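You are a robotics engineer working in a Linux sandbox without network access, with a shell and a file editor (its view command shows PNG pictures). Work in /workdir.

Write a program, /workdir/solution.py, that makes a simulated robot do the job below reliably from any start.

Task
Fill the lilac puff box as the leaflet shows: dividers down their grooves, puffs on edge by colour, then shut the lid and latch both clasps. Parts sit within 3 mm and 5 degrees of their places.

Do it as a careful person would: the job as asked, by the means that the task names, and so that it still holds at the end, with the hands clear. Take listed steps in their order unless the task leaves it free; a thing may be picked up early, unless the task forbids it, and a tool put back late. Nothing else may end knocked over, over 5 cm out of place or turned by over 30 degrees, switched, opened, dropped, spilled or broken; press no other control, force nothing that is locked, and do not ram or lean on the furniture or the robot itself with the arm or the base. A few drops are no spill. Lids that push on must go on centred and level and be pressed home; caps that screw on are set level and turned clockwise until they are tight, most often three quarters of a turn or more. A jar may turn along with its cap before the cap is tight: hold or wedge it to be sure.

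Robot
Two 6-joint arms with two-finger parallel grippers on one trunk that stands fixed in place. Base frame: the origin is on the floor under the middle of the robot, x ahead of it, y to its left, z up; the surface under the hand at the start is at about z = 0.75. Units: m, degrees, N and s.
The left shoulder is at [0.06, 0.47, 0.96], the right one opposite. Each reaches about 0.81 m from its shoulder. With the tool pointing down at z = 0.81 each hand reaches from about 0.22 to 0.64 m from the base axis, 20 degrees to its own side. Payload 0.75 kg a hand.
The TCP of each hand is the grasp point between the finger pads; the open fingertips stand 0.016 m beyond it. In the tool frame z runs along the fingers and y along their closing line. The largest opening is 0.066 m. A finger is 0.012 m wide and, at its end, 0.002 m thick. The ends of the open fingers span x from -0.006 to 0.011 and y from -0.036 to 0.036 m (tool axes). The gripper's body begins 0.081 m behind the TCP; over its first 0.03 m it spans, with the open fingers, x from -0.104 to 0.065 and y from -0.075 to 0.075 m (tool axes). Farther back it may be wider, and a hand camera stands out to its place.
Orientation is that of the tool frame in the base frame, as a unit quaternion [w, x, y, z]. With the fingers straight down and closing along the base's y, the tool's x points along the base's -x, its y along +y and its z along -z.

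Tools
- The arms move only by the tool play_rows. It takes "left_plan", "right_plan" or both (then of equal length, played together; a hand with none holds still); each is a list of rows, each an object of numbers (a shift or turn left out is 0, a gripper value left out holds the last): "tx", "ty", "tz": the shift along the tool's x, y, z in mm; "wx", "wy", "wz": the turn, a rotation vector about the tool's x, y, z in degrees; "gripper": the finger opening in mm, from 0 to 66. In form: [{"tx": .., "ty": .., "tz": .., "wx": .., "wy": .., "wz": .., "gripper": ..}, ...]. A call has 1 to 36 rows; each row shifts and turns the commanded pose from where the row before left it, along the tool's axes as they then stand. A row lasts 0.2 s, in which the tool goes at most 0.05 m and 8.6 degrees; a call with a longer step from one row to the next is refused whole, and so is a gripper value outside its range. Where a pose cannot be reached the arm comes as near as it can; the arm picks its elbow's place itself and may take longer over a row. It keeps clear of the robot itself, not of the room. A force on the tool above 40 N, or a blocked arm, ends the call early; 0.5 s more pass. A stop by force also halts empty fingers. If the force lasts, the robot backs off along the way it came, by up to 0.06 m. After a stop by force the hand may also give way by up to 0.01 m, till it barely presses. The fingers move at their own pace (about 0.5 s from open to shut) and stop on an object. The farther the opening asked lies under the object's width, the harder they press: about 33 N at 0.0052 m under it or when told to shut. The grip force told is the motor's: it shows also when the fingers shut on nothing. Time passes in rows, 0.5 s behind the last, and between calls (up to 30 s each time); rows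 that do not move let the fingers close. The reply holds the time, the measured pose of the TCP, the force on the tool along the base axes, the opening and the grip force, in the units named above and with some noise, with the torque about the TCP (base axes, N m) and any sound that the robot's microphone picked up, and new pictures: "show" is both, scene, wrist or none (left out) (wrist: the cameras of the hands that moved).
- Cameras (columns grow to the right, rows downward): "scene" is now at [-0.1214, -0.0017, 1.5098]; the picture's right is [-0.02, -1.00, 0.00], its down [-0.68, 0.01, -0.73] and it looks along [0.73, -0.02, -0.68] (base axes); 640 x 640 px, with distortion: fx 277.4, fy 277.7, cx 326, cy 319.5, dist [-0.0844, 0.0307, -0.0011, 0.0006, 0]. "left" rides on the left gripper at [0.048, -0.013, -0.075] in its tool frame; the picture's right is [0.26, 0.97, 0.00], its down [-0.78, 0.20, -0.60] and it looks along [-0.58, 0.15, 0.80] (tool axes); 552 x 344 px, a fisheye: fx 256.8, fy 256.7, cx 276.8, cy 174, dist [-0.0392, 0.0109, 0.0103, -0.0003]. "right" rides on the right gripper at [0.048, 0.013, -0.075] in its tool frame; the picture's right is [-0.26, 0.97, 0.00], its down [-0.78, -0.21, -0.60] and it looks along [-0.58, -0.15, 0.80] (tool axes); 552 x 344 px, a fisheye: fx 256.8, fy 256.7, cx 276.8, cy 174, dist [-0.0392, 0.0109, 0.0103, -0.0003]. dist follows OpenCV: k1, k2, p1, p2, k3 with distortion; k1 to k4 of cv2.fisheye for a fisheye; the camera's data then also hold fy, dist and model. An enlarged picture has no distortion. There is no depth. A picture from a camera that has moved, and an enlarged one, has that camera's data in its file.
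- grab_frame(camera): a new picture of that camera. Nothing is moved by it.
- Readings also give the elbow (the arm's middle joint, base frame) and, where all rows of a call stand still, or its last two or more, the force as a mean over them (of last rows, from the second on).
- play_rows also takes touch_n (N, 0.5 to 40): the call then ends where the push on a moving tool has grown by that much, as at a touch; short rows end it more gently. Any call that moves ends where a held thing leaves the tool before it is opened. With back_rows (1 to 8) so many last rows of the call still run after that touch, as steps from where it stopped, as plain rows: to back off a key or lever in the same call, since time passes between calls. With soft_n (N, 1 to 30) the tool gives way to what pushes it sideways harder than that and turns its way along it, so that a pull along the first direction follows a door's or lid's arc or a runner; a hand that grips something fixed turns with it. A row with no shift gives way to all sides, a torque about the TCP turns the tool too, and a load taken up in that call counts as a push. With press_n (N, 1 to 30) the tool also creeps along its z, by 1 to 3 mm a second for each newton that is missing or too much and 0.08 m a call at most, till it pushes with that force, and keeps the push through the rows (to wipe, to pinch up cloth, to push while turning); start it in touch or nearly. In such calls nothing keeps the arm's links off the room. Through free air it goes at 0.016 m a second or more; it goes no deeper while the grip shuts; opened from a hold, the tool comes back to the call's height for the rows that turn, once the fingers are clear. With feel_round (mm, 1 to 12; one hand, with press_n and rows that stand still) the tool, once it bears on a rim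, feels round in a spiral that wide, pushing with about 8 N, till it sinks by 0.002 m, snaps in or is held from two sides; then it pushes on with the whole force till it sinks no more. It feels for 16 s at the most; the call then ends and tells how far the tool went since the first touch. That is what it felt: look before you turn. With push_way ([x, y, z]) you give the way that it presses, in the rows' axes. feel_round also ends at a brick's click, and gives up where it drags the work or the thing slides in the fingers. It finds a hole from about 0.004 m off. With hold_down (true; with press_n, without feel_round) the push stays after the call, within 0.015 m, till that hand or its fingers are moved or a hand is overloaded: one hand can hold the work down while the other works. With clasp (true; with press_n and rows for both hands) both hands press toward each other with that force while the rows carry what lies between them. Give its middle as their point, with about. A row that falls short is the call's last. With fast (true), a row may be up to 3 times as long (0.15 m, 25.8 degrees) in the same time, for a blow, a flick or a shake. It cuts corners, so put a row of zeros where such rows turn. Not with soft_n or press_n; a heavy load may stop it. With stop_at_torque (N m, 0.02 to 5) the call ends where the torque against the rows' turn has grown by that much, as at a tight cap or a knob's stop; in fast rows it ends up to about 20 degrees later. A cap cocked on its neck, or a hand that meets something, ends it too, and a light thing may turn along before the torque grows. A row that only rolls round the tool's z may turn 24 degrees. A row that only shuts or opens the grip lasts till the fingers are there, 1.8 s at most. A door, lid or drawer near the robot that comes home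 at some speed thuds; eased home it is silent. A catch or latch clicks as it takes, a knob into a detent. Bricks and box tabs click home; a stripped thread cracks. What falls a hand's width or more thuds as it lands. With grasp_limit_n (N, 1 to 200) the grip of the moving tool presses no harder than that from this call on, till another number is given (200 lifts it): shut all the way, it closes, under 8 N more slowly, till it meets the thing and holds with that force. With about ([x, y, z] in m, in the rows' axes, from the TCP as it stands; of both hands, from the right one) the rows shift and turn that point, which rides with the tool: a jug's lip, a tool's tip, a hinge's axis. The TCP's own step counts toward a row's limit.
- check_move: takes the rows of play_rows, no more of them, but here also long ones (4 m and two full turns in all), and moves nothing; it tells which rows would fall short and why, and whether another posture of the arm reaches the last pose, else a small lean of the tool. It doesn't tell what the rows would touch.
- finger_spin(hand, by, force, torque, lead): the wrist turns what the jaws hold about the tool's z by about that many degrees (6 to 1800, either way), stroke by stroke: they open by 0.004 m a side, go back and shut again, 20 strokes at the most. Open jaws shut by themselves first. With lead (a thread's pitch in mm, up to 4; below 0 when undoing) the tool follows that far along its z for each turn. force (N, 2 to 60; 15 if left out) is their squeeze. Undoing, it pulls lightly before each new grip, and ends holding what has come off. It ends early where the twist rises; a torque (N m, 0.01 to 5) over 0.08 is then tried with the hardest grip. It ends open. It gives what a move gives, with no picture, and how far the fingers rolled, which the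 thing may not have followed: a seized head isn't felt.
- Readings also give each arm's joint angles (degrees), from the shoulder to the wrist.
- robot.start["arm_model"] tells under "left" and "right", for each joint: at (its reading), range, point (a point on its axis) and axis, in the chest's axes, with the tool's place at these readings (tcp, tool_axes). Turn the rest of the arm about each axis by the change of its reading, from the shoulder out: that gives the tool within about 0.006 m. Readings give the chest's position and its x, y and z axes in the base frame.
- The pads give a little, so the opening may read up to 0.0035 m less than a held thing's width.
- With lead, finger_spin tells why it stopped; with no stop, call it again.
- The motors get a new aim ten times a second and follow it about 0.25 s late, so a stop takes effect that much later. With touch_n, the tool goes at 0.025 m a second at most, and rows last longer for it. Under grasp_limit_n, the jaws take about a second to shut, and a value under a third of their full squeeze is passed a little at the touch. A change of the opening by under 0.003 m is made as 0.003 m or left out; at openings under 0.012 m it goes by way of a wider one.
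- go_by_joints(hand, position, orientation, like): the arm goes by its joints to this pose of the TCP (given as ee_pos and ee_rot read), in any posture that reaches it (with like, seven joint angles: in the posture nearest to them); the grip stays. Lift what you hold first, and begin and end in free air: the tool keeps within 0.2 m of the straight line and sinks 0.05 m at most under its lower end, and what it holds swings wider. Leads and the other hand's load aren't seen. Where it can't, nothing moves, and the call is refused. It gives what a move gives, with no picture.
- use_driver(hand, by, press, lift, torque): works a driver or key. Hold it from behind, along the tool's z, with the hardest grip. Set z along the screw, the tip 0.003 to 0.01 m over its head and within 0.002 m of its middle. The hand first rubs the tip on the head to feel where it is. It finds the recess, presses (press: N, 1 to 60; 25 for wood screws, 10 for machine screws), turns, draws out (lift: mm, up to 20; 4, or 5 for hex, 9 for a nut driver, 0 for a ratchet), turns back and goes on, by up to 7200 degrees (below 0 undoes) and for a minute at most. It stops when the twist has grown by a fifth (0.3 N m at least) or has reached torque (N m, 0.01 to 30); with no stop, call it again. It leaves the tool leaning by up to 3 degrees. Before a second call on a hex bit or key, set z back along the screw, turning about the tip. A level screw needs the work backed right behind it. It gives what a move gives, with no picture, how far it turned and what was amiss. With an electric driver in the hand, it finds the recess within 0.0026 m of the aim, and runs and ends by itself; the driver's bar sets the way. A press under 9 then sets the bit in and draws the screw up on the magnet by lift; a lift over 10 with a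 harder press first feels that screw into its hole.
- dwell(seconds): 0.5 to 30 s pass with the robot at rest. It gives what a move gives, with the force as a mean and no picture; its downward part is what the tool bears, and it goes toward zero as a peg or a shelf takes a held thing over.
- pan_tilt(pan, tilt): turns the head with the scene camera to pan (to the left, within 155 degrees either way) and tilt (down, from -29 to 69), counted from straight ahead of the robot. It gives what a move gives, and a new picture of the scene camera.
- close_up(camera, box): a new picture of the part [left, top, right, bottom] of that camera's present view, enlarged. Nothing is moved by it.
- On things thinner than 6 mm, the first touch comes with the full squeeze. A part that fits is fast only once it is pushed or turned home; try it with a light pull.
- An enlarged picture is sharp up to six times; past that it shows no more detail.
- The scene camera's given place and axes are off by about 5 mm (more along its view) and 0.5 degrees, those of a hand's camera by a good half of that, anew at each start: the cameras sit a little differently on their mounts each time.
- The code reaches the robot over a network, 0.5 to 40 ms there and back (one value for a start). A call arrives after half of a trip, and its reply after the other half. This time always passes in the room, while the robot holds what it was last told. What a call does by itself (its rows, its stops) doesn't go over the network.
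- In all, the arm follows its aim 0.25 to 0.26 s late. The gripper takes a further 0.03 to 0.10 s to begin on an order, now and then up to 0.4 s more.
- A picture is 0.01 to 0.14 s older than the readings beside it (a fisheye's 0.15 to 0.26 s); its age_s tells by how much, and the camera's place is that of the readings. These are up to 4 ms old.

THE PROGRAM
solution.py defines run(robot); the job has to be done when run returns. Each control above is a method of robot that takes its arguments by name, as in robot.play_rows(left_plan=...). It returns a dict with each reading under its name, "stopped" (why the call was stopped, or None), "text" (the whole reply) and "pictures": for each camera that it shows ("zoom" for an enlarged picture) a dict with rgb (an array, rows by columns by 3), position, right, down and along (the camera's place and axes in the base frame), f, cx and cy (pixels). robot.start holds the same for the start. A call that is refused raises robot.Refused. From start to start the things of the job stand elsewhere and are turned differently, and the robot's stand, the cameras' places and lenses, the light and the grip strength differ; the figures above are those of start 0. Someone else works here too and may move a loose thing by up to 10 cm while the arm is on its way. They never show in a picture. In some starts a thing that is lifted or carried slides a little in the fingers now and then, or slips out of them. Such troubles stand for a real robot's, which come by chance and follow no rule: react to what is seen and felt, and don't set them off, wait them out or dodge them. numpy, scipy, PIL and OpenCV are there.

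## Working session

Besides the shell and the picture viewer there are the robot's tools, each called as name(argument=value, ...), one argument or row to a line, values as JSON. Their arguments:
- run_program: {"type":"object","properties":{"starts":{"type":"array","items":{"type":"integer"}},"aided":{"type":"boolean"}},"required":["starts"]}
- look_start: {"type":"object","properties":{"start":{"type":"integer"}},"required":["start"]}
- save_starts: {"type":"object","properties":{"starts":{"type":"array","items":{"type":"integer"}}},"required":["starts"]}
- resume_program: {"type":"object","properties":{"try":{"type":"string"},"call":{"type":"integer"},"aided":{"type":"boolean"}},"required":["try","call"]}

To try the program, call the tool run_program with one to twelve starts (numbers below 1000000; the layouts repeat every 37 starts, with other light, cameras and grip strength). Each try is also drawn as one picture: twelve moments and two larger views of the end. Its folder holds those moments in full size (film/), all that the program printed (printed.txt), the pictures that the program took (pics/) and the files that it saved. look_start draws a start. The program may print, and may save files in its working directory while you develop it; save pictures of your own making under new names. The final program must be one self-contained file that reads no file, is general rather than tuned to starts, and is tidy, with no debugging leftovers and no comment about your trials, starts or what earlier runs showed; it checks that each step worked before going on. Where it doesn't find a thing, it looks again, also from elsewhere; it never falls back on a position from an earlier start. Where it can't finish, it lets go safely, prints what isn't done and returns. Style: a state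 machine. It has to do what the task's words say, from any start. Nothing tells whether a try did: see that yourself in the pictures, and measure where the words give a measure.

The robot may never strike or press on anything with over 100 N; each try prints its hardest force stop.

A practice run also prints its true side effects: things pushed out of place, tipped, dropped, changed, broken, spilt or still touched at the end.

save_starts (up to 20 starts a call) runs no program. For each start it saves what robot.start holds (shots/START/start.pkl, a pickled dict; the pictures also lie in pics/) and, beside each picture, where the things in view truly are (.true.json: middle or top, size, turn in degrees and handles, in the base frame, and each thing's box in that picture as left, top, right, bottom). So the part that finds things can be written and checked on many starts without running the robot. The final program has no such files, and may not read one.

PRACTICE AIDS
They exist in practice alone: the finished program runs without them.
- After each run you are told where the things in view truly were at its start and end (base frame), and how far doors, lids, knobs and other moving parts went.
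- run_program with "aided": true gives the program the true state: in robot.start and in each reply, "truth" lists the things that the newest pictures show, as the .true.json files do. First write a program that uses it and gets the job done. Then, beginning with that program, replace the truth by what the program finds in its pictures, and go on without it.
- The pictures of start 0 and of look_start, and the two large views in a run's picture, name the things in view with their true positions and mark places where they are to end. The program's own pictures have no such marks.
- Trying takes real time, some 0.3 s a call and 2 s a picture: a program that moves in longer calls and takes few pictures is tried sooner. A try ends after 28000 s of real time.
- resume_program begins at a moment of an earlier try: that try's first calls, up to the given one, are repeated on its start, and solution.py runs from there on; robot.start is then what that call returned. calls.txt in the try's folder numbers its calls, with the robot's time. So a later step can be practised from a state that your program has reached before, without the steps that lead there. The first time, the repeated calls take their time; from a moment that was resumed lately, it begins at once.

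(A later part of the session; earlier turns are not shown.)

```bash
cd /workdir && cat src/log.py src/p8.py src/p9.py src/p10.py lib.py rec.sh; ls runs | tail -40; nproc
```

```text
# ======== dev logging layer
import pickle,traceback
np.set_printoptions(precision=2,suppress=True,linewidth=200)
LOG=[];LAST={}
def fmt(T): v=to_vec(T);return '%s %s'%((v[:3]*1000).round(1),np.degrees(v[3:]).round(1))
_print=print
def print(*a):
    LAST['lines']=LAST.get('lines',0)+1
    if LAST['lines']==20000: raise SystemError('too many lines')
    s=' '.join(map(str,a));open('out.txt','a').write(s+'\n')
    if s.startswith(('Trouble','Giving','Not done','Done','EXC','ROOM','DROP')): _print(s)
log=print
_fi=Fit.__init__
def _fit(self,*a,**k): _fi(self,*a,**k);LAST['fit']=self;LAST.get('fits',[]).append(self)
Fit.__init__=_fit
def _entry(a,v):
    if not hasattr(v,'no'):
        v.no=len(LOG);v.im=np.clip(v.rgb[:,:,::-1]*(190/v.white.max()),0,255).astype(np.uint8).copy()
        LOG.append(dict(arm=a.name,state=LAST.get('state'),jpg=cv2.imencode('.jpg',v.rgb,[1,97,cv2.IMWRITE_JPEG_SAMPLING_FACTOR,cv2.IMWRITE_JPEG_SAMPLING_FACTOR_444])[1],cast=v.cast,f=v.f,c=v.c,tool=a.tool,mount=a.mount,q=a.q,base=a.base,offset=a.offset,width=a.width,part=a.part and a.part.name,held0=a.held,poses={t.name:t.pose for t in LAST['things']},dividers=set(LAST['things'][0].dividers),lid=LAST['things'][0].lid))
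    return LOG[v.no]
def _mark(v,col):
    f=LAST['fit']
    for p,k in zip(v.pixels(apply(f.T,f.found[:,:3])),f.met):
        if abs(p).max()<3000: cv2.circle(v.im,(int(p[0]*16),int(p[1]*16)),14,col if k else (0,0,255),-1,cv2.LINE_AA,4)
    cv2.imwrite('d%03d.jpg'%v.no,v.im)
_loc=Arm.locate
def _locate(a,th,v,**k):
    e=_entry(a,v);ok=_loc(a,th,v,**k);f=LAST['fit'];e.update(T=f.T,thing=th.name,pose=th.pose,tool1=a.tool,ok=ok);_mark(v,(0,160,0))
    print('  %d'%v.no,a.name[0],th.name,'ok' if ok else 'NO',k or '','s %.2f n %d'%(f.share,f.count),'moved',(f.x[6:]*[1000,1000,57]).round(1),'tip',fmt(inv(th.pose)@a.tool@TIP@DOWN));return ok
Arm.locate=_locate
_ins=Arm.inspect
def _inspect(a,v):
    e=_entry(a,v);h=a.held;_ins(a,v);ok=a.trust==1;f=LAST['fit'];e['held']=a.held;_mark(v,(255,100,0))
    print('  %d    held'%v.no,'ok' if ok else 'NO %.2f'%a.trust,'s %.2f n %d'%(f.share,f.count),'by',fmt(inv(h)@a.held),'at',fmt(inv(LAST['things'][0].pose)@a.tool@a.held));return ok
Arm.inspect=_inspect
_sp=Arm.spot
def _spot(a,part,guesses,v,*r,**k):
    e=_entry(a,v);LAST['fits']=[];T=_sp(a,part,guesses,v,*r,**k);fits=LAST.pop('fits')
    if not fits: print('  %d    spot'%v.no,'no guess');cv2.imwrite('d%03d.jpg'%v.no,v.im);return T
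    f=LAST['fit']=max(fits,key=lambda f:f.share*(f.count>=15));e.setdefault('spots',[]).append((part.name,guesses[0],T));_mark(v,(255,0,255))
    print('  %d    spot'%v.no,part.name,'s %.2f n %d'%(f.share,f.count),T is not None and fmt(inv(guesses[0])@T));return T
Arm.spot=_spot
def _snap(job):
    d={k:v for k,v in job.__dict__.items() if k not in('robot','arms','left','right','arm','scene','first_scene')}
    d['armstate']={a.name:{k:v for k,v in a.__dict__.items() if k not in('robot','reply','lens')} for a in job.arms};d['armname']=getattr(job,'arm',job.left).name
    return d
def _plain(o):
    if isinstance(o,np.ndarray): return ('nd',o.round(6).tolist())
    if isinstance(o,(np.floating,np.integer,np.bool_)): return o.item()
    if isinstance(o,Counter): return ('counter',dict(o))
    if isinstance(o,dict): return {k:_plain(v) for k,v in o.items()}
    if isinstance(o,list): return [_plain(v) for v in o]
    if isinstance(o,(Box,Rack,Tray,Puff,Divider,Strayed)): return ('obj',type(o).__name__,{k:_plain(v) for k,v in o.__dict__.items() if k not in('rim','lid_rim','ribs')})
    return o
def _unplain(o):
    if isinstance(o,tuple) and o and o[0]=='nd': return np.array(o[1])
    if isinstance(o,tuple) and o and o[0]=='counter': return Counter(o[1])
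    if isinstance(o,tuple) and o and o[0]=='obj':
        c=globals()[o[1]];x=c() if c in(Box,Rack,Tray) else c.__new__(c);x.__dict__.update(_unplain(o[2]));return x
    if isinstance(o,dict): return {k:_unplain(v) for k,v in o.items()}
    if isinstance(o,list): return [_unplain(v) for v in o]
    return o
class _Count:
    def __init__(s,r,n): s.r=r;s.n=n;s.Refused=r.Refused;s.start=r.start;s.clock=0
    def __getattr__(s,k):
        f=getattr(s.r,k)
        def g(**kw):
            s.n+=1;r=f(**kw);s.clock=r.get('clock',s.clock)
            if r.get('truth'): LAST['truth']=r['truth']
            if r.get('heard'): print('  heard',r['heard'])
            if r.get('stopped'): print('  stopped',r['stopped'])
            return r
        return g
def _wrap(name):
    f=getattr(Job,name)
    def g(job):
        LAST['state']=name;r=job.robot;LAST['n']=LAST.get('n',0)+1
        if LAST['n']>700: raise SystemError('too many states')
        if name!='choose': print('STATE',name,'call',r.n,'t %.0f'%r.clock,'goal',job.goal)
        if name in('shut_lid','latch','finish'): trace(r,name)
        open('states.txt','a').write(repr((r.n,name,_plain(_snap(job))))+'\n')
        return f(job)
    setattr(Job,name,g)
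for _n in 'regroup make_room check_divider check_puffs begin survey choose finish fetch_divider seat_divider fetch_puff hand_over seat_puff drop_puff lift_misplaced shut_lid latch find_stray scan_table pick_stray lay_aside'.split():
    if hasattr(Job,_n): _wrap(_n)
_fot=find_on_table
def find_on_table(v,t,o):
    T=_fot(v,t,o);cv2.imwrite('s%03d.jpg'%len(LOG),np.clip(v.rgb[:,:,::-1]*(190/v.white.max()),0,255).astype(np.uint8));print('  survey',t.name,T is not None and fmt(T));return T
def _score(robot):
    t=robot.grab_frame(camera='scene')['truth'];t=t['things'] if isinstance(t,dict) else t
    d=np.array([x['centre'] for x in t if x['name']=='divider']);b=[x for x in t if 'box' in x['name']][0]
    B=flat_pose(*b['centre'][:2],0.781,b['yaw']+90)@shift(0.0021)
    if len(d)==5 and abs(apply(inv(B),d)[:,0]).max()<0.003:
        e=apply(inv(B),d);e=e[np.argsort(-e[:,1])];print('TRUE mean of dividers',e.mean(0)*1000);B=B@flat_pose(e[:,0].mean()/3,e[:,1].mean()/2,0,-np.degrees(np.polyfit(e[:,1],e[:,0],1)[0]))
    o=[]
    for x in t:
        p=apply(inv(B),x['centre'])
        if x['name']=='divider': k=np.argmin(abs(p[1]-np.array(GROOVES)));e=p-[0,GROOVES[k],0];n='D%d'%k
        elif 'cushion' in x['name']: k=min((i for i in range(12) if PLACES[i][0] in x['name']),key=lambda i:abs(p[1]-PLACES[i][1]));e=p-[0,PLACES[k][1],0];n='P%d'%k
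        else: continue
        o.append((np.linalg.norm(e)*1000,n,e*1000,(x['yaw']-yaw_of(B)+45)%90-45,x['tilt']))
    for r in sorted(o,key=lambda r:(r[1][0],int(r[1][1:]))): print('TRUE',r[1],r[2].round(1),'%.0f'%r[3],r[4])
    print('Done score: n %d worst'%len(o),' '.join('%s %.1f'%(r[1],r[0]) for r in sorted(o,key=lambda r:-r[0])[:3]),'yaw %.0f'%max(abs(r[3]) for r in o))
def trace(robot,tag=''):
    if 'truth' not in LAST and 'truth' not in robot.start: return
    t=robot.grab_frame(camera='scene')['truth'];t=t['things'] if isinstance(t,dict) else t
    d=np.array([x['centre'] for x in t if x['name']=='divider']);b=[x for x in t if 'box' in x['name']]
    if not b: return print('TRACE',tag,'box hidden')
    b=b[0];B=flat_pose(*b['centre'][:2],0.781,b['yaw']+90)@shift(0.0021)
    P=np.array([x['centre'] for x in t if 'cushion' in x['name']]);o=''
    e=apply(inv(B),d) if len(d) else []
    if len(e)>2 and abs(e[:,0]).max()<0.005:
        B=B@flat_pose(0,0,0,-np.degrees(np.polyfit(e[:,1],e[:,0],1)[0]));P=apply(inv(B),P);P=P[np.argsort(-P[:,1])]
        o='div %.1f puffs %s mean %.1f'%(1000*e[:,0].mean(),' '.join('%.0f'%x for x in 1000*P[:,0]),1000*P[:,0].mean())
    print('TRACE',tag,'box',(np.array(b['centre'])*1000).round(),'%.1f'%yaw_of(B),'tilt',b['tilt'],o)
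def tips(arm,tag=''):
    T=inv(LAST['things'][0].pose)@arm.tool;w=arm.width/2
    t=apply(T,[(0.0038,w,0.0164),(0.0038,-w,0.0164)]);t=t[np.argsort(t[:,0])]
    print('   ',tag,'near',(t[0]*1000).round(1),'far',(t[1]*1000).round(1),'al %.1f'%np.degrees(np.arctan2(t[1,2]-t[0,2],t[1,0]-t[0,0])),'w %.1f'%(arm.width*1000),arm.reply[arm.name+'_gripper_force'],'F',(LAST['things'][0].pose[:3,:3].T@arm.force).round(1))
_send=Arm.send
def _sendlog(a,rows,**k):
    try: _send(a,rows,**k)
    finally:
        if LAST.get('state')=='latch' and (a.tool@TIP)[2,3]<TABLE+0.09: tips(a,str(rows[0].get('gripper','P' if 'press_n' in k else ''))[:4])
        if LAST.get('state')=='latch' and (a.tool@TIP)[2,3]<TABLE+0.075:
            open('press.txt','a').write(repr((a.name,rows,{x:(list(map(float,y)) if x=='push_way' else y) for x,y in k.items()},a.q.tolist(),a.force.tolist(),a.reply[a.name+'_ft_torque']))+'\n')
            if globals().get('TRACE'): trace(a.robot)
Arm.send=_sendlog
def run(robot):
    R=globals().get('RESUME');robot=_Count(robot,R[0] if R else 0)
    if R: robot.start=dict(robot.dwell(seconds=0.5),pictures={n:robot.grab_frame(camera=n)['pictures'][n] for n in SIDE})
    job=Job(robot)
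    if R:
        d=_unplain(R[2])
        for a in job.arms:
            q,w=a.q,a.width;a.__dict__.update(d['armstate'][a.name]);a.q,a.width=q,w
            if a.cast is not None: a.cast=np.float32(a.cast)
        job.arm=getattr(job,d.pop('armname'));d.pop('armstate');job.__dict__.update(d);job.begin=getattr(job,R[1])
    LAST['things']=(job.box,job.rack,job.tray)
    try:
        if 'probe' in globals(): probe(job)
        else: job.run()
    except Exception: print('EXC',traceback.format_exc())
    finally:
        if 'truth' in robot.start or 'truth' in LAST: _score(robot)
        print('END t %.0f'%robot.clock,'box',job.box.pose is not None and fmt(job.box.pose));pickle.dump(LOG,open('log.pkl','wb'))

# dev: the fingers open by themselves now and then
def truth_now(robot):
    t=robot.grab_frame(camera='scene').get('truth',[]);return t['things'] if isinstance(t,dict) else t
def tell(robot,name,tag):
    B=LAST['things'][0].pose
    c=[x for x in truth_now(robot) if (x['name']=='divider' if name=='divider' else 'cushion' in x['name'] and name.split()[0] in x['name'])]
    print('   ',tag,name,[(tuple((apply(inv(B),x['centre'])*1000).round().astype(int).tolist()),round(x['yaw']-yaw_of(B)),x['tilt']) for x in c])
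_send2=Arm.send
def _sendslip(a,rows,**k):
    if 'rng' not in LAST: LAST['rng']=np.random.default_rng(int(abs(a.robot.start['right_ee_pos'][0])*1e4)+SEED);LAST['drops']=0
    rng=LAST['rng']
    if a.part is not None and isinstance(a.part,DROP_KINDS) and LAST['state'] in DROP_STATES:
        if not hasattr(a.part,'fuse'): a.part.fuse=int(rng.integers(2,FUSE)) if rng.random()<DROP_P and LAST['drops']<MAX_DROPS else 10**6
        moving=[i for i,r in enumerate(rows) if 'wx' in r]
        if len(rows)>3 and a.part.fuse<len(moving) and not k and not any('gripper' in r for r in rows) and not (LAST['state']=='hand_over' and all(x.part for x in LAST['job'].arms)):
            n=min(moving[a.part.fuse],32);a.part.fuse=10**6;LAST['drops']+=1
            rows=[dict(r) for r in (rows+[STILL]*3)[:n+3]];rows[n]['gripper']=min(66,1000*a.width+16);name=a.part.name
            a.robot.play_rows(**{a.name+'_plan':rows});a.robot.play_rows(**{a.name+'_plan':[{'gripper':0},STILL,STILL]})
            a.wait(1.0);a.lose_track();print('DROP',name,'in',LAST['state'],a.name,'at',fmt(inv(LAST['things'][0].pose)@a.tool@a.held));tell(a.robot,name,'lies')
            a.check_hold();return
        a.part.fuse-=min(len(moving),a.part.fuse)
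    _send2(a,rows,**k)
Arm.send=_sendslip
_ji=Job.__init__
def _init(j,r): _ji(j,r);LAST['job']=j
Job.__init__=_init
_ps=Job.pick_stray
def _pick(j):
    name=j.strays[0].part.name;tell(j.robot,name,'before');r=_ps(j);tell(j.robot,name,'after');return r
Job.pick_stray=_pick
SEED=1;DROP_KINDS=(Puff,);DROP_P=0.4;FUSE=20;MAX_DROPS=4;DROP_STATES=('seat_puff',)

# dev: the fingers open by themselves now and then
def truth_now(robot):
    t=robot.grab_frame(camera='scene').get('truth',[]);return t['things'] if isinstance(t,dict) else t
def tell(robot,name,tag):
    B=LAST['things'][0].pose
    c=[x for x in truth_now(robot) if (x['name']=='divider' if name=='divider' else 'cushion' in x['name'] and name.split()[0] in x['name'])]
    print('   ',tag,name,[(tuple((apply(inv(B),x['centre'])*1000).round().astype(int).tolist()),round(x['yaw']-yaw_of(B)),x['tilt']) for x in c])
_send2=Arm.send
def _sendslip(a,rows,**k):
    if 'rng' not in LAST: LAST['rng']=np.random.default_rng(int(abs(a.robot.start['right_ee_pos'][0])*1e4)+SEED);LAST['drops']=0
    rng=LAST['rng']
    if a.part is not None and isinstance(a.part,DROP_KINDS) and LAST['state'] in DROP_STATES:
        if not hasattr(a.part,'fuse'): a.part.fuse=int(rng.integers(FUSE0,FUSE)) if rng.random()<DROP_P and LAST['drops']<MAX_DROPS else 10**6
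        moving=[i for i,r in enumerate(rows) if 'wx' in r]
        if len(rows)>3 and a.part.fuse<len(moving) and not k and not any('gripper' in r for r in rows) and not (LAST['state']=='hand_over' and all(x.part for x in LAST['job'].arms)):
            n=min(moving[a.part.fuse],32);a.part.fuse=10**6;LAST['drops']+=1
            rows=[dict(r) for r in (rows+[STILL]*3)[:n+3]];rows[n]['gripper']=min(66,1000*a.width+16);name=a.part.name
            a.robot.play_rows(**{a.name+'_plan':rows});a.robot.play_rows(**{a.name+'_plan':[{'gripper':0},STILL,STILL]})
            a.wait(1.0);a.lose_track();print('DROP',name,'in',LAST['state'],a.name,'at',fmt(inv(LAST['things'][0].pose)@a.tool@a.held));tell(a.robot,name,'lies')
            a.check_hold();return
        a.part.fuse-=min(len(moving),a.part.fuse)
    _send2(a,rows,**k)
Arm.send=_sendslip
_ji=Job.__init__
def _init(j,r): _ji(j,r);LAST['job']=j
Job.__init__=_init
_ps=Job.pick_stray
def _pick(j):
    name=j.strays[0].part.name;tell(j.robot,name,'before');r=_ps(j);tell(j.robot,name,'after');return r
Job.pick_stray=_pick
SEED=2;DROP_KINDS=(Divider,);DROP_P=0.7;FUSE0=3;FUSE=19;MAX_DROPS=5;DROP_STATES=('seat_divider',)
def probe(job):
    state=job.begin;known=[];cases=[]
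    while state:
        if not job.rack.full and not any(a.part for a in job.arms): break
        try: state=state()
        except Strayed as s:
            for a in job.arms: a.recover()
            arm=job.use(min(job.arms,key=lambda a:apart(pose(p=shoulder(a.name)),s.place)));arm.rise(CRUISE);arm.grip(0.066);nos=[]
            for d in(0.055,-0.055):
                job.peer(s.place@shift(y=d),0.26);v=job.view_of(s.place,0.9);e=_entry(arm,v);e['tool1']=arm.tool;e['poses1']={t.name:t.pose for t in LAST['things']};e['full']=set(job.rack.full);nos.append(v.no)
                cv2.imwrite('c%03d.jpg'%v.no,np.clip(v.rgb[:,:,::-1]*(190/v.white.max()),0,255).astype(np.uint8))
            for a in job.arms: job.park(a,far=True)
            t=[x for x in truth_now(job.robot) if x['name']=='divider' or 'box' in x['name']]
            B=job.box.pose
            odd=[x for x in t if x['name']=='divider' and all(np.linalg.norm(np.array(x['centre'])-k)>0.014 for k in [np.array(y['centre']) for y in known]+[job.groove(j)[:3,3] for j in job.box.dividers]+[apply(job.rack.pose,job.rack.slots[j]) for j in job.rack.full])]
            print('ODD',nos,[((apply(inv(B),x['centre'])*1000).round(),round(x['yaw']-yaw_of(B)),x['tilt']) for x in odd])
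            cases.append(dict(nos=nos,place=s.place,odd=odd,known=list(known),truth=t));known+=odd;pickle.dump(cases,open('cases.pkl','wb'))
            state=job.choose
        except Trouble as t: print('Trouble',t);state=job.regroup
        except Stuck as t: print('Trouble stuck',t);break

def probe(job):
    job.begin();out=[]
    for n in range(3):
        v=job.head_picture(n);out.append(dict(rgb=cv2.imencode('.png',v.rgb)[1],T=v.T,f=v.f,c=v.c))
    pickle.dump((out,job.robot.grab_frame(camera='scene')['truth']),open('survey.pkl','wb'))
def _score(r): pass
from dev import *
for f in('geo','track','things','arm','job'):exec(open(f'/workdir/src/{f}.py').read())
from mont import mont
np.set_printoptions(precision=2)
def logview(e,cast=None):
    rgb=e['rgb'] if 'rgb' in e else cv2.imdecode(e['jpg'],1)
    return View(dict(rgb=rgb,right=[1,0,0],down=[0,1,0],along=[0,0,1],position=[0,0,0],f=e['f'][0],cx=e['c'][0],cy=e['c'][1]),e.get('cast',cast))
def fmt(T): v=to_vec(T);return '%s %s'%((v[:3]*1000).round(1),np.degrees(v[3:]).round(1))
def fake(e):
    a=Arm.__new__(Arm);a.name=e['arm'];a.q=e['q'];a.base=e.get('base',np.eye(4));a.offset=e['offset'];a.mount=e['mount'];a.cast=e.get('cast');a.width=e['width'];a.offsets={'box':0,'rack':0,'tray':0};a.held=e.get('held0');a.part=None;return a
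def log(r): return pickle.load(open(glob.glob(f'/workdir/runs/{r.rstrip("/") if r.endswith("/") else r+"*"}/log.pkl')[0],'rb'))
def zoom(v,P,r=40,s=5,lines=(),gain=None):
    u=v.pixels(P);x0,y0=int(u[0])-r,int(u[1])-r
    im=np.clip(v.rgb[:,:,::-1]*(gain or 200/v.white.max()),0,255).astype(np.uint8)
    M=np.float32([[s,0,-x0*s+(s-1)/2],[0,s,-y0*s+(s-1)/2]]);o=cv2.warpAffine(im,M,(2*r*s,2*r*s),flags=cv2.INTER_CUBIC)
    for L,c in lines:
        for p in v.pixels(L):
            q=M@[*p,1]
            if abs(q).max()<3000: cv2.circle(o,(int(q[0]*16),int(q[1]*16)),18,c,-1,cv2.LINE_AA,4)
    return o
def scatter(x,y,cols,title='',size=(520,400)):
    im=np.full((size[1],size[0],3),255,np.uint8);x0,x1,y0,y1=x.min(),x.max(),y.min(),y.max()
    X=lambda v:int(40+(v-x0)/(x1-x0)*(size[0]-50));Y=lambda v:int(size[1]-20-(v-y0)/(y1-y0)*(size[1]-40))
    for lo,hi,ax in((x0,x1,0),(y0,y1,1)):
        st=min(s for s in(.001,.002,.005,.01,.02,.05,.1,.2,.5,1,2,5,10,20,50) if (hi-lo)/s<9)
        for v in np.arange(np.ceil(lo/st)*st,hi,st):
            cv2.line(im,*(((X(v),0),(X(v),size[1]-15)) if ax==0 else((35,Y(v)),(size[0],Y(v)))),(220,220,220));cv2.putText(im,'%g'%round(v,3),(X(v)-12,size[1]-3) if ax==0 else(0,Y(v)),0,0.38,(0,0,0))
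    for a,b,c in zip(x,y,cols): cv2.circle(im,(X(a),Y(b)),2,c,-1)
    cv2.putText(im,title,(50,12),0,0.5,(0,0,0));return im
#!/bin/bash
# recovery digest of a run
grep -n "DROP\|lies\|Trouble\|stray \|grip \|before\|after\|reached\|width\|scan\|Giving\|STATE \(hand_over\|lay_aside\|lift_mis\)\|heard thud\|EXC" runs/$1/out.txt | awk -v a=${2:-0} -v b=${3:-99999} -F: '$1>=a && $1<=b' | cut -c1-${4:-150}
036_start9
037_start12
037_start3
037_start9
038_start12
038_start17
038_start20
038_start26
038_start3
038_start9
039_start0
039_start12
039_start17
039_start20
039_start3
039_start9
040_start1
040_start10
040_start13
040_start14
040_start18
040_start2
040_start25
040_start27
040_start5
040_start6
040_start7
040_start8
041_start111
041_start112
041_start113
041_start114
041_start115
041_start116
041_start117
041_start118
041_start119
041_start120
041_start121
041_start122
2
```

```bash
cd /workdir && ls runs/040_start25 runs/040_start25/pics | head -40; cat runs/040_start25/out.txt | head -20; ls runs | sed 's/.*start//' | sort -n | uniq | tr '\n' ' '; du -sh runs; df -h . | tail -1
```

```text
runs/040_start25:
calls.txt
d000.jpg
d001.jpg
d002.jpg
d003.jpg
d004.jpg
d005.jpg
d006.jpg
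d007.jpg
d008.jpg
d009.jpg
d010.jpg
d011.jpg
d012.jpg
d013.jpg
d014.jpg
d015.jpg
d016.jpg
d017.jpg
d018.jpg
d019.jpg
d020.jpg
d021.jpg
d022.jpg
d023.jpg
d024.jpg
d025.jpg
d026.jpg
d027.jpg
d028.jpg
d029.jpg
d030.jpg
d031.jpg
d032.jpg
d033.jpg
d034.jpg
d035.jpg
d036.jpg
d037.jpg
STATE begin call 0 t 0 goal None
STATE survey call 0 t 0 goal None
  survey tray [ 468.9 -148.7  750. ] [ 0.   0.  -5.6]
  survey box [519.5 142.7 750. ] [0.  0.  6.1]
  survey rack [ 417.7 -143.8  750. ] [ 0.   0.  -5.5]
STATE fetch_divider call 4 t 10 goal None
  0 l box ok {'wide': True} s 0.97 n 184 moved [-0.2  4.4  0.9] tip [ -2.8  -5.4 218.9] [ 2.1 -9.6 -2.8]
  1 l rack NO {'wide': True} s 0.41 n 71 moved [-1.6 -1.8  0.7] tip [-87.5 122.6 220.8] [-0.1 -9.9 -0.3]
Trouble the rack does not show from above
STATE regroup call 9 t 20 goal 4
STATE fetch_divider call 11 t 23 goal 4
  2 l rack NO {'wide': True} s 0.43 n 76 moved [-2.  -3.2  0.8] tip [-85.3 121.  221.6] [ -0.5 -10.5   0.6]
Trouble the rack does not show from above
STATE regroup call 14 t 25 goal 4
STATE fetch_divider call 16 t 27 goal 4
  3 l rack NO {'wide': True} s 0.42 n 72 moved [-3.3 -4.   0.8] tip [-88.  122.3 218.1] [ 0.5 -9.9  0.3]
Trouble the rack does not show from above
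STATE regroup call 19 t 30 goal 4
STATE fetch_divider call 21 t 32 goal 4
  4 l rack NO {'wide': True} s 0.43 n 71 moved [-2.  -3.2  0.8] tip [-88.  120.2 216.9] [-0.1 -9.4 -0.5]
0 1 2 3 5 6 7 8 9 10 12 13 14 17 18 20 25 26 27 28 30 35 40 81 111 112 113 114 115 116 117 118 119 120 121 122 6.3G	runs
/dev/vda        252G  7.9G   74G  10% /
```

```bash
cd /workdir && ls runs/040_start25 | grep -v '^d0' ; ls runs/040_start25/pics | head; ls runs/041_start111 runs/041_start111/pics; ls shots/25 shots/25/pics; cat shots/25/pics/*scene*.true.json | head -60
```

```text
calls.txt
d100.jpg
d101.jpg
d102.jpg
d103.jpg
d104.jpg
d105.jpg
d106.jpg
d107.jpg
d108.jpg
d109.jpg
d110.jpg
d111.jpg
d112.jpg
d113.jpg
d114.jpg
d115.jpg
d116.jpg
d117.jpg
d118.jpg
d119.jpg
d120.jpg
d121.jpg
d122.jpg
d123.jpg
d124.jpg
d125.jpg
d126.jpg
d127.jpg
d128.jpg
d129.jpg
d130.jpg
d131.jpg
d132.jpg
d133.jpg
d134.jpg
d135.jpg
d136.jpg
d137.jpg
d138.jpg
d139.jpg
d140.jpg
d141.jpg
d142.jpg
d143.jpg
d144.jpg
d145.jpg
d146.jpg
d147.jpg
d148.jpg
d149.jpg
d150.jpg
d151.jpg
d152.jpg
d153.jpg
d154.jpg
d155.jpg
d156.jpg
d157.jpg
d158.jpg
d159.jpg
d160.jpg
d161.jpg
d162.jpg
d163.jpg
d164.jpg
d165.jpg
d166.jpg
d167.jpg
d168.jpg
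d169.jpg
d170.jpg
d171.jpg
d172.jpg
d173.jpg
d174.jpg
d175.jpg
d176.jpg
d177.jpg
d178.jpg
d179.jpg
d180.jpg
d181.jpg
d182.jpg
d183.jpg
d184.jpg
d185.jpg
d186.jpg
d187.jpg
d188.jpg
d189.jpg
d190.jpg
d191.jpg
d192.jpg
d193.jpg
d194.jpg
d195.jpg
d196.jpg
d197.jpg
d198.jpg
d199.jpg
d200.jpg
d201.jpg
d202.jpg
d203.jpg
d204.jpg
d205.jpg
d206.jpg
d207.jpg
d208.jpg
d209.jpg
d210.jpg
d211.jpg
d212.jpg
d213.jpg
d214.jpg
d215.jpg
d216.jpg
d217.jpg
d218.jpg
d219.jpg
d220.jpg
d221.jpg
d222.jpg
d223.jpg
d224.jpg
d225.jpg
d226.jpg
d227.jpg
d228.jpg
d229.jpg
d230.jpg
d231.jpg
d232.jpg
d233.jpg
film
film.png
log.pkl
out.txt
pics
printed.txt
s000.jpg
solution.py
states.txt
000_left.json
000_left.png
000_right.json
000_right.png
000_scene.json
000_scene.png
004_scene.json
004_scene.png
005_zoom.json
005_zoom.png
runs/041_start111:
calls.txt
film
film.png
log.pkl
out.txt
pics
printed.txt
solution.py
states.txt
survey.pkl

runs/041_start111/pics:
000_left.json
000_left.png
000_right.json
000_right.png
000_scene.json
000_scene.png
004_scene.json
004_scene.png
005_zoom.json
005_zoom.png
006_scene.json
006_scene.png
007_zoom.json
007_zoom.png
008_scene.json
008_scene.png
009_zoom.json
009_zoom.png
010_scene.json
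010_scene.png
shots/25:
pics
start.pkl

shots/25/pics:
000_left.json
000_left.png
000_left.true.json
000_right.json
000_right.png
000_right.true.json
000_scene.json
000_scene.png
000_scene.true.json
{"time_s": 0.0, "things": [{"name": "lilac puff box", "centre": [0.518, 0.149, 0.779], "size": [0.268, 0.105, 0.059], "yaw": -84.0, "tilt": 0, "foot_top_z": [0.75, 0.809], "box": [269, 224, 367, 268]}, {"name": "divider", "centre": [0.556, 0.535, 0.785], "size": [0.002, 0.093, 0.054], "yaw": -115.0, "tilt": 0, "foot_top_z": [0.758, 0.812], "box": [183, 207, 209, 234]}, {"name": "divider", "centre": [0.54, 0.501, 0.785], "size": [0.002, 0.093, 0.054], "yaw": -115.0, "tilt": 0, "foot_top_z": [0.758, 0.812], "box": [191, 212, 218, 239]}, {"name": "divider", "centre": [0.524, 0.467, 0.785], "size": [0.002, 0.093, 0.054], "yaw": -115.0, "tilt": 0, "foot_top_z": [0.758, 0.812], "box": [200, 217, 227, 244]}, {"name": "divider", "centre": [0.508, 0.432, 0.785], "size": [0.002, 0.093, 0.054], "yaw": -115.0, "tilt": 0, "foot_top_z": [0.758, 0.812], "box": [210, 222, 235, 250]}, {"name": "divider", "centre": [0.492, 0.398, 0.785], "size": [0.002, 0.093, 0.054], "yaw": -115.0, "tilt": 0, "foot_top_z": [0.758, 0.812], "box": [219, 227, 245, 255]}, {"name": "brown cushion puff", "centre": [0.476, -0.066, 0.785], "size": [0.054, 0.054, 0.016], "yaw": -5.0, "tilt": 90, "foot_top_z": [0.756, 0.814], "box": [388, 256, 398, 276]}, {"name": "brown cushion puff", "centre": [0.541, -0.229, 0.785], "size": [0.054, 0.054, 0.016], "yaw": -5.0, "tilt": 90, "foot_top_z": [0.756, 0.814], "box": [447, 248, 457, 266]}, {"name": "purple cushion puff", "centre": [0.386, -0.162, 0.785], "size": [0.054, 0.054, 0.016], "yaw": -5.0, "tilt": 90, "foot_top_z": [0.756, 0.814], "box": [422, 287, 434, 308]}, {"name":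 "purple cushion puff", "centre": [0.551, -0.125, 0.785], "size": [0.054, 0.054, 0.016], "yaw": -5.0, "tilt": 90, "foot_top_z": [0.756, 0.814], "box": [410, 245, 420, 258]}, {"name": "pink cushion puff", "centre": [0.461, -0.221, 0.785], "size": [0.054, 0.054, 0.016], "yaw": -5.0, "tilt": 90, "foot_top_z": [0.756, 0.814], "box": [444, 268, 455, 288]}, {"name": "pink cushion puff", "centre": [0.396, -0.058, 0.785], "size": [0.054, 0.054, 0.016], "yaw": -5.0, "tilt": 90, "foot_top_z": [0.756, 0.814], "box": [383, 279, 393, 300]}, {"name": "yellow cushion puff", "centre": [0.471, -0.117, 0.785], "size": [0.054, 0.054, 0.016], "yaw": -5.0, "tilt": 90, "foot_top_z": [0.756, 0.814], "box": [407, 260, 416, 280]}, {"name": "yellow cushion puff", "centre": [0.546, -0.177, 0.785], "size": [0.054, 0.054, 0.016], "yaw": -5.0, "tilt": 90, "foot_top_z": [0.756, 0.814], "box": [428, 243, 435, 261]}, {"name": "green cushion puff", "centre": [0.391, -0.11, 0.785], "size": [0.054, 0.054, 0.016], "yaw": -5.0, "tilt": 90, "foot_top_z": [0.756, 0.814], "box": [403, 282, 413, 304]}, {"name": "green cushion puff", "centre": [0.466, -0.169, 0.785], "size": [0.054, 0.054, 0.016], "yaw": -5.0, "tilt": 90, "foot_top_z": [0.756, 0.814], "box": [426, 264, 436, 284]}]}
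```

View /workdir/runs/040_start25/s000.jpg

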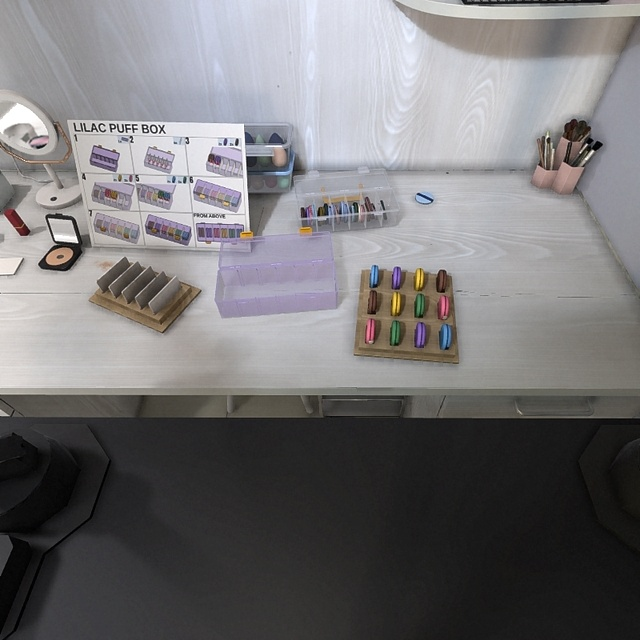

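```bash
cd /workdir; cat dev.py; cat runs/040_start25/pics/005_zoom.json
```

```text
import json,cv2,numpy as np,sys,glob,pickle
sys.path.insert(0,'/workdir/src')
np.set_printoptions(precision=4,suppress=True,linewidth=200)
def load(path):
    path=path.replace('.png','').replace('.json','')
    d=json.load(open(path+'.json')); d['rgb']=cv2.imread(path+'.png')[:,:,::-1].copy()
    return d
def crop(path,x0,y0,x1,y1,s,grid=20,gain=1.0):
    im=cv2.imread(path) if isinstance(path,str) else path
    im=cv2.resize(im[y0:y1,x0:x1],None,fx=s,fy=s,interpolation=cv2.INTER_CUBIC)
    im=np.clip(im*float(gain),0,255).astype(np.uint8)
    if grid:
        for x in range((x0//grid+1)*grid,x1,grid):
            cv2.line(im,(int((x-x0+.5)*s),0),(int((x-x0+.5)*s),6),(0,0,255),1);cv2.putText(im,str(x),(int((x-x0)*s)-10,16),0,0.35,(0,0,255),1)
        for y in range((y0//grid+1)*grid,y1,grid):
            cv2.line(im,(0,int((y-y0+.5)*s)),(6,int((y-y0+.5)*s)),(0,0,255),1);cv2.putText(im,str(y),(8,int((y-y0)*s)+4),0,0.35,(0,0,255),1)
    return im
def rectify(v,T,origin,ex,ey,xr,yr,s,gain=1.0,img=None,tick=5):
    """T: object in camera. ex/ey unit axes in the object frame, ranges in mm; ey points up in the output"""
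    xs=np.arange(xr[0],xr[1],1/s);ys=np.arange(yr[1],yr[0],-1/s)
    P=(np.array(origin)+xs[None,:,None]*np.array(ex)+ys[:,None,None]*np.array(ey))/1000
    uv=v.pixels(P@T[:3,:3].T+T[:3,3]).astype(np.float32)
    o=cv2.remap(v.rgb[:,:,::-1].copy() if img is None else img,uv[...,0],uv[...,1],cv2.INTER_CUBIC).astype(float)
    if gain!=1: m=o.mean((0,1));o=(o-m)*gain+m
    o=np.clip(o,0,255).astype(np.uint8)
    for x in range(int(np.ceil(xr[0]/tick))*tick,int(xr[1]),tick):
        u=int((x-xr[0])*s);cv2.line(o,(u,0),(u,8),(0,0,255),1);cv2.putText(o,str(x),(u-8,20),0,.35,(0,0,255))
    for y in range(int(np.ceil(yr[0]/tick))*tick,int(yr[1]),tick):
        u=int((yr[1]-y)*s);cv2.line(o,(0,u),(8,u),(0,0,255),1);cv2.putText(o,str(y),(10,u+4),0,.35,(0,0,255))
    return o
def draw(v,T,found,gain=1.3,s=1):
    import builtins
    im=np.clip(v.rgb[:,:,::-1]*gain,0,255).astype(np.uint8).copy()
    if s!=1: im=cv2.resize(im,None,fx=s,fy=s,interpolation=cv2.INTER_CUBIC)
    P=v.pixels(found[:,:3]@T[:3,:3].T+T[:3,3])
    ok=(abs(np.sum((P-found[:,3:5])*found[:,5:7],1))<1)&(found[:,7]>0) if found.shape[1]==8 else np.ones(len(P),bool)
    for p,k in zip((P+.5)*s-.5,ok):
        if abs(p).max()<3000: cv2.circle(im,(int(p[0]*16),int(p[1]*16)),14,(0,160,0) if k else (0,0,255),-1,cv2.LINE_AA,4)
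    return im
def plot(panels,out='/workdir/v/a.png',W=1300,H=140,lim=None):
    ims=[]
    for i,series in enumerate(panels):
        im=np.full((H,W,3),255,np.uint8);al=np.concatenate([np.asarray(s,float) for s in series]);lo,hi=lim or (np.nanmin(al),np.nanmax(al));hi+=1e-9
        Y=lambda y:int(H-8-(y-lo)/(hi-lo)*(H-16));st=10**np.floor(np.log10((hi-lo)/1.5));st*=1 if (hi-lo)/st<7 else 2
        for y in np.arange(np.ceil(lo/st)*st,hi,st): cv2.line(im,(35,Y(y)),(W,Y(y)),(215,215,215));cv2.putText(im,'%.3g'%round(y,6),(0,Y(y)+4),0,.35,(0,0,0))
        for s,c in zip(series,((255,0,0),(0,0,255),(0,150,0),(0,0,0))):
            p=np.array([[40+k*(W-50)/max(len(s)-1,1),Y(y)] for k,y in enumerate(s)]).astype(int);cv2.polylines(im,[p],False,c,1,cv2.LINE_AA)
            for x in p: cv2.circle(im,tuple(map(int,x)),2,c,-1)
        im[-1]=0;ims.append(im)
    cv2.imwrite(out,np.vstack(ims))
{"position": [-0.1297, 0.0, 1.4966], "right": [0.0008, -1.0, 0.0], "down": [-0.7879, -0.0006, -0.6158], "along": [0.6158, 0.0005, -0.7879], "f": 419.7, "cx": 339.9, "cy": 318.9, "age_s": 0.055}
```

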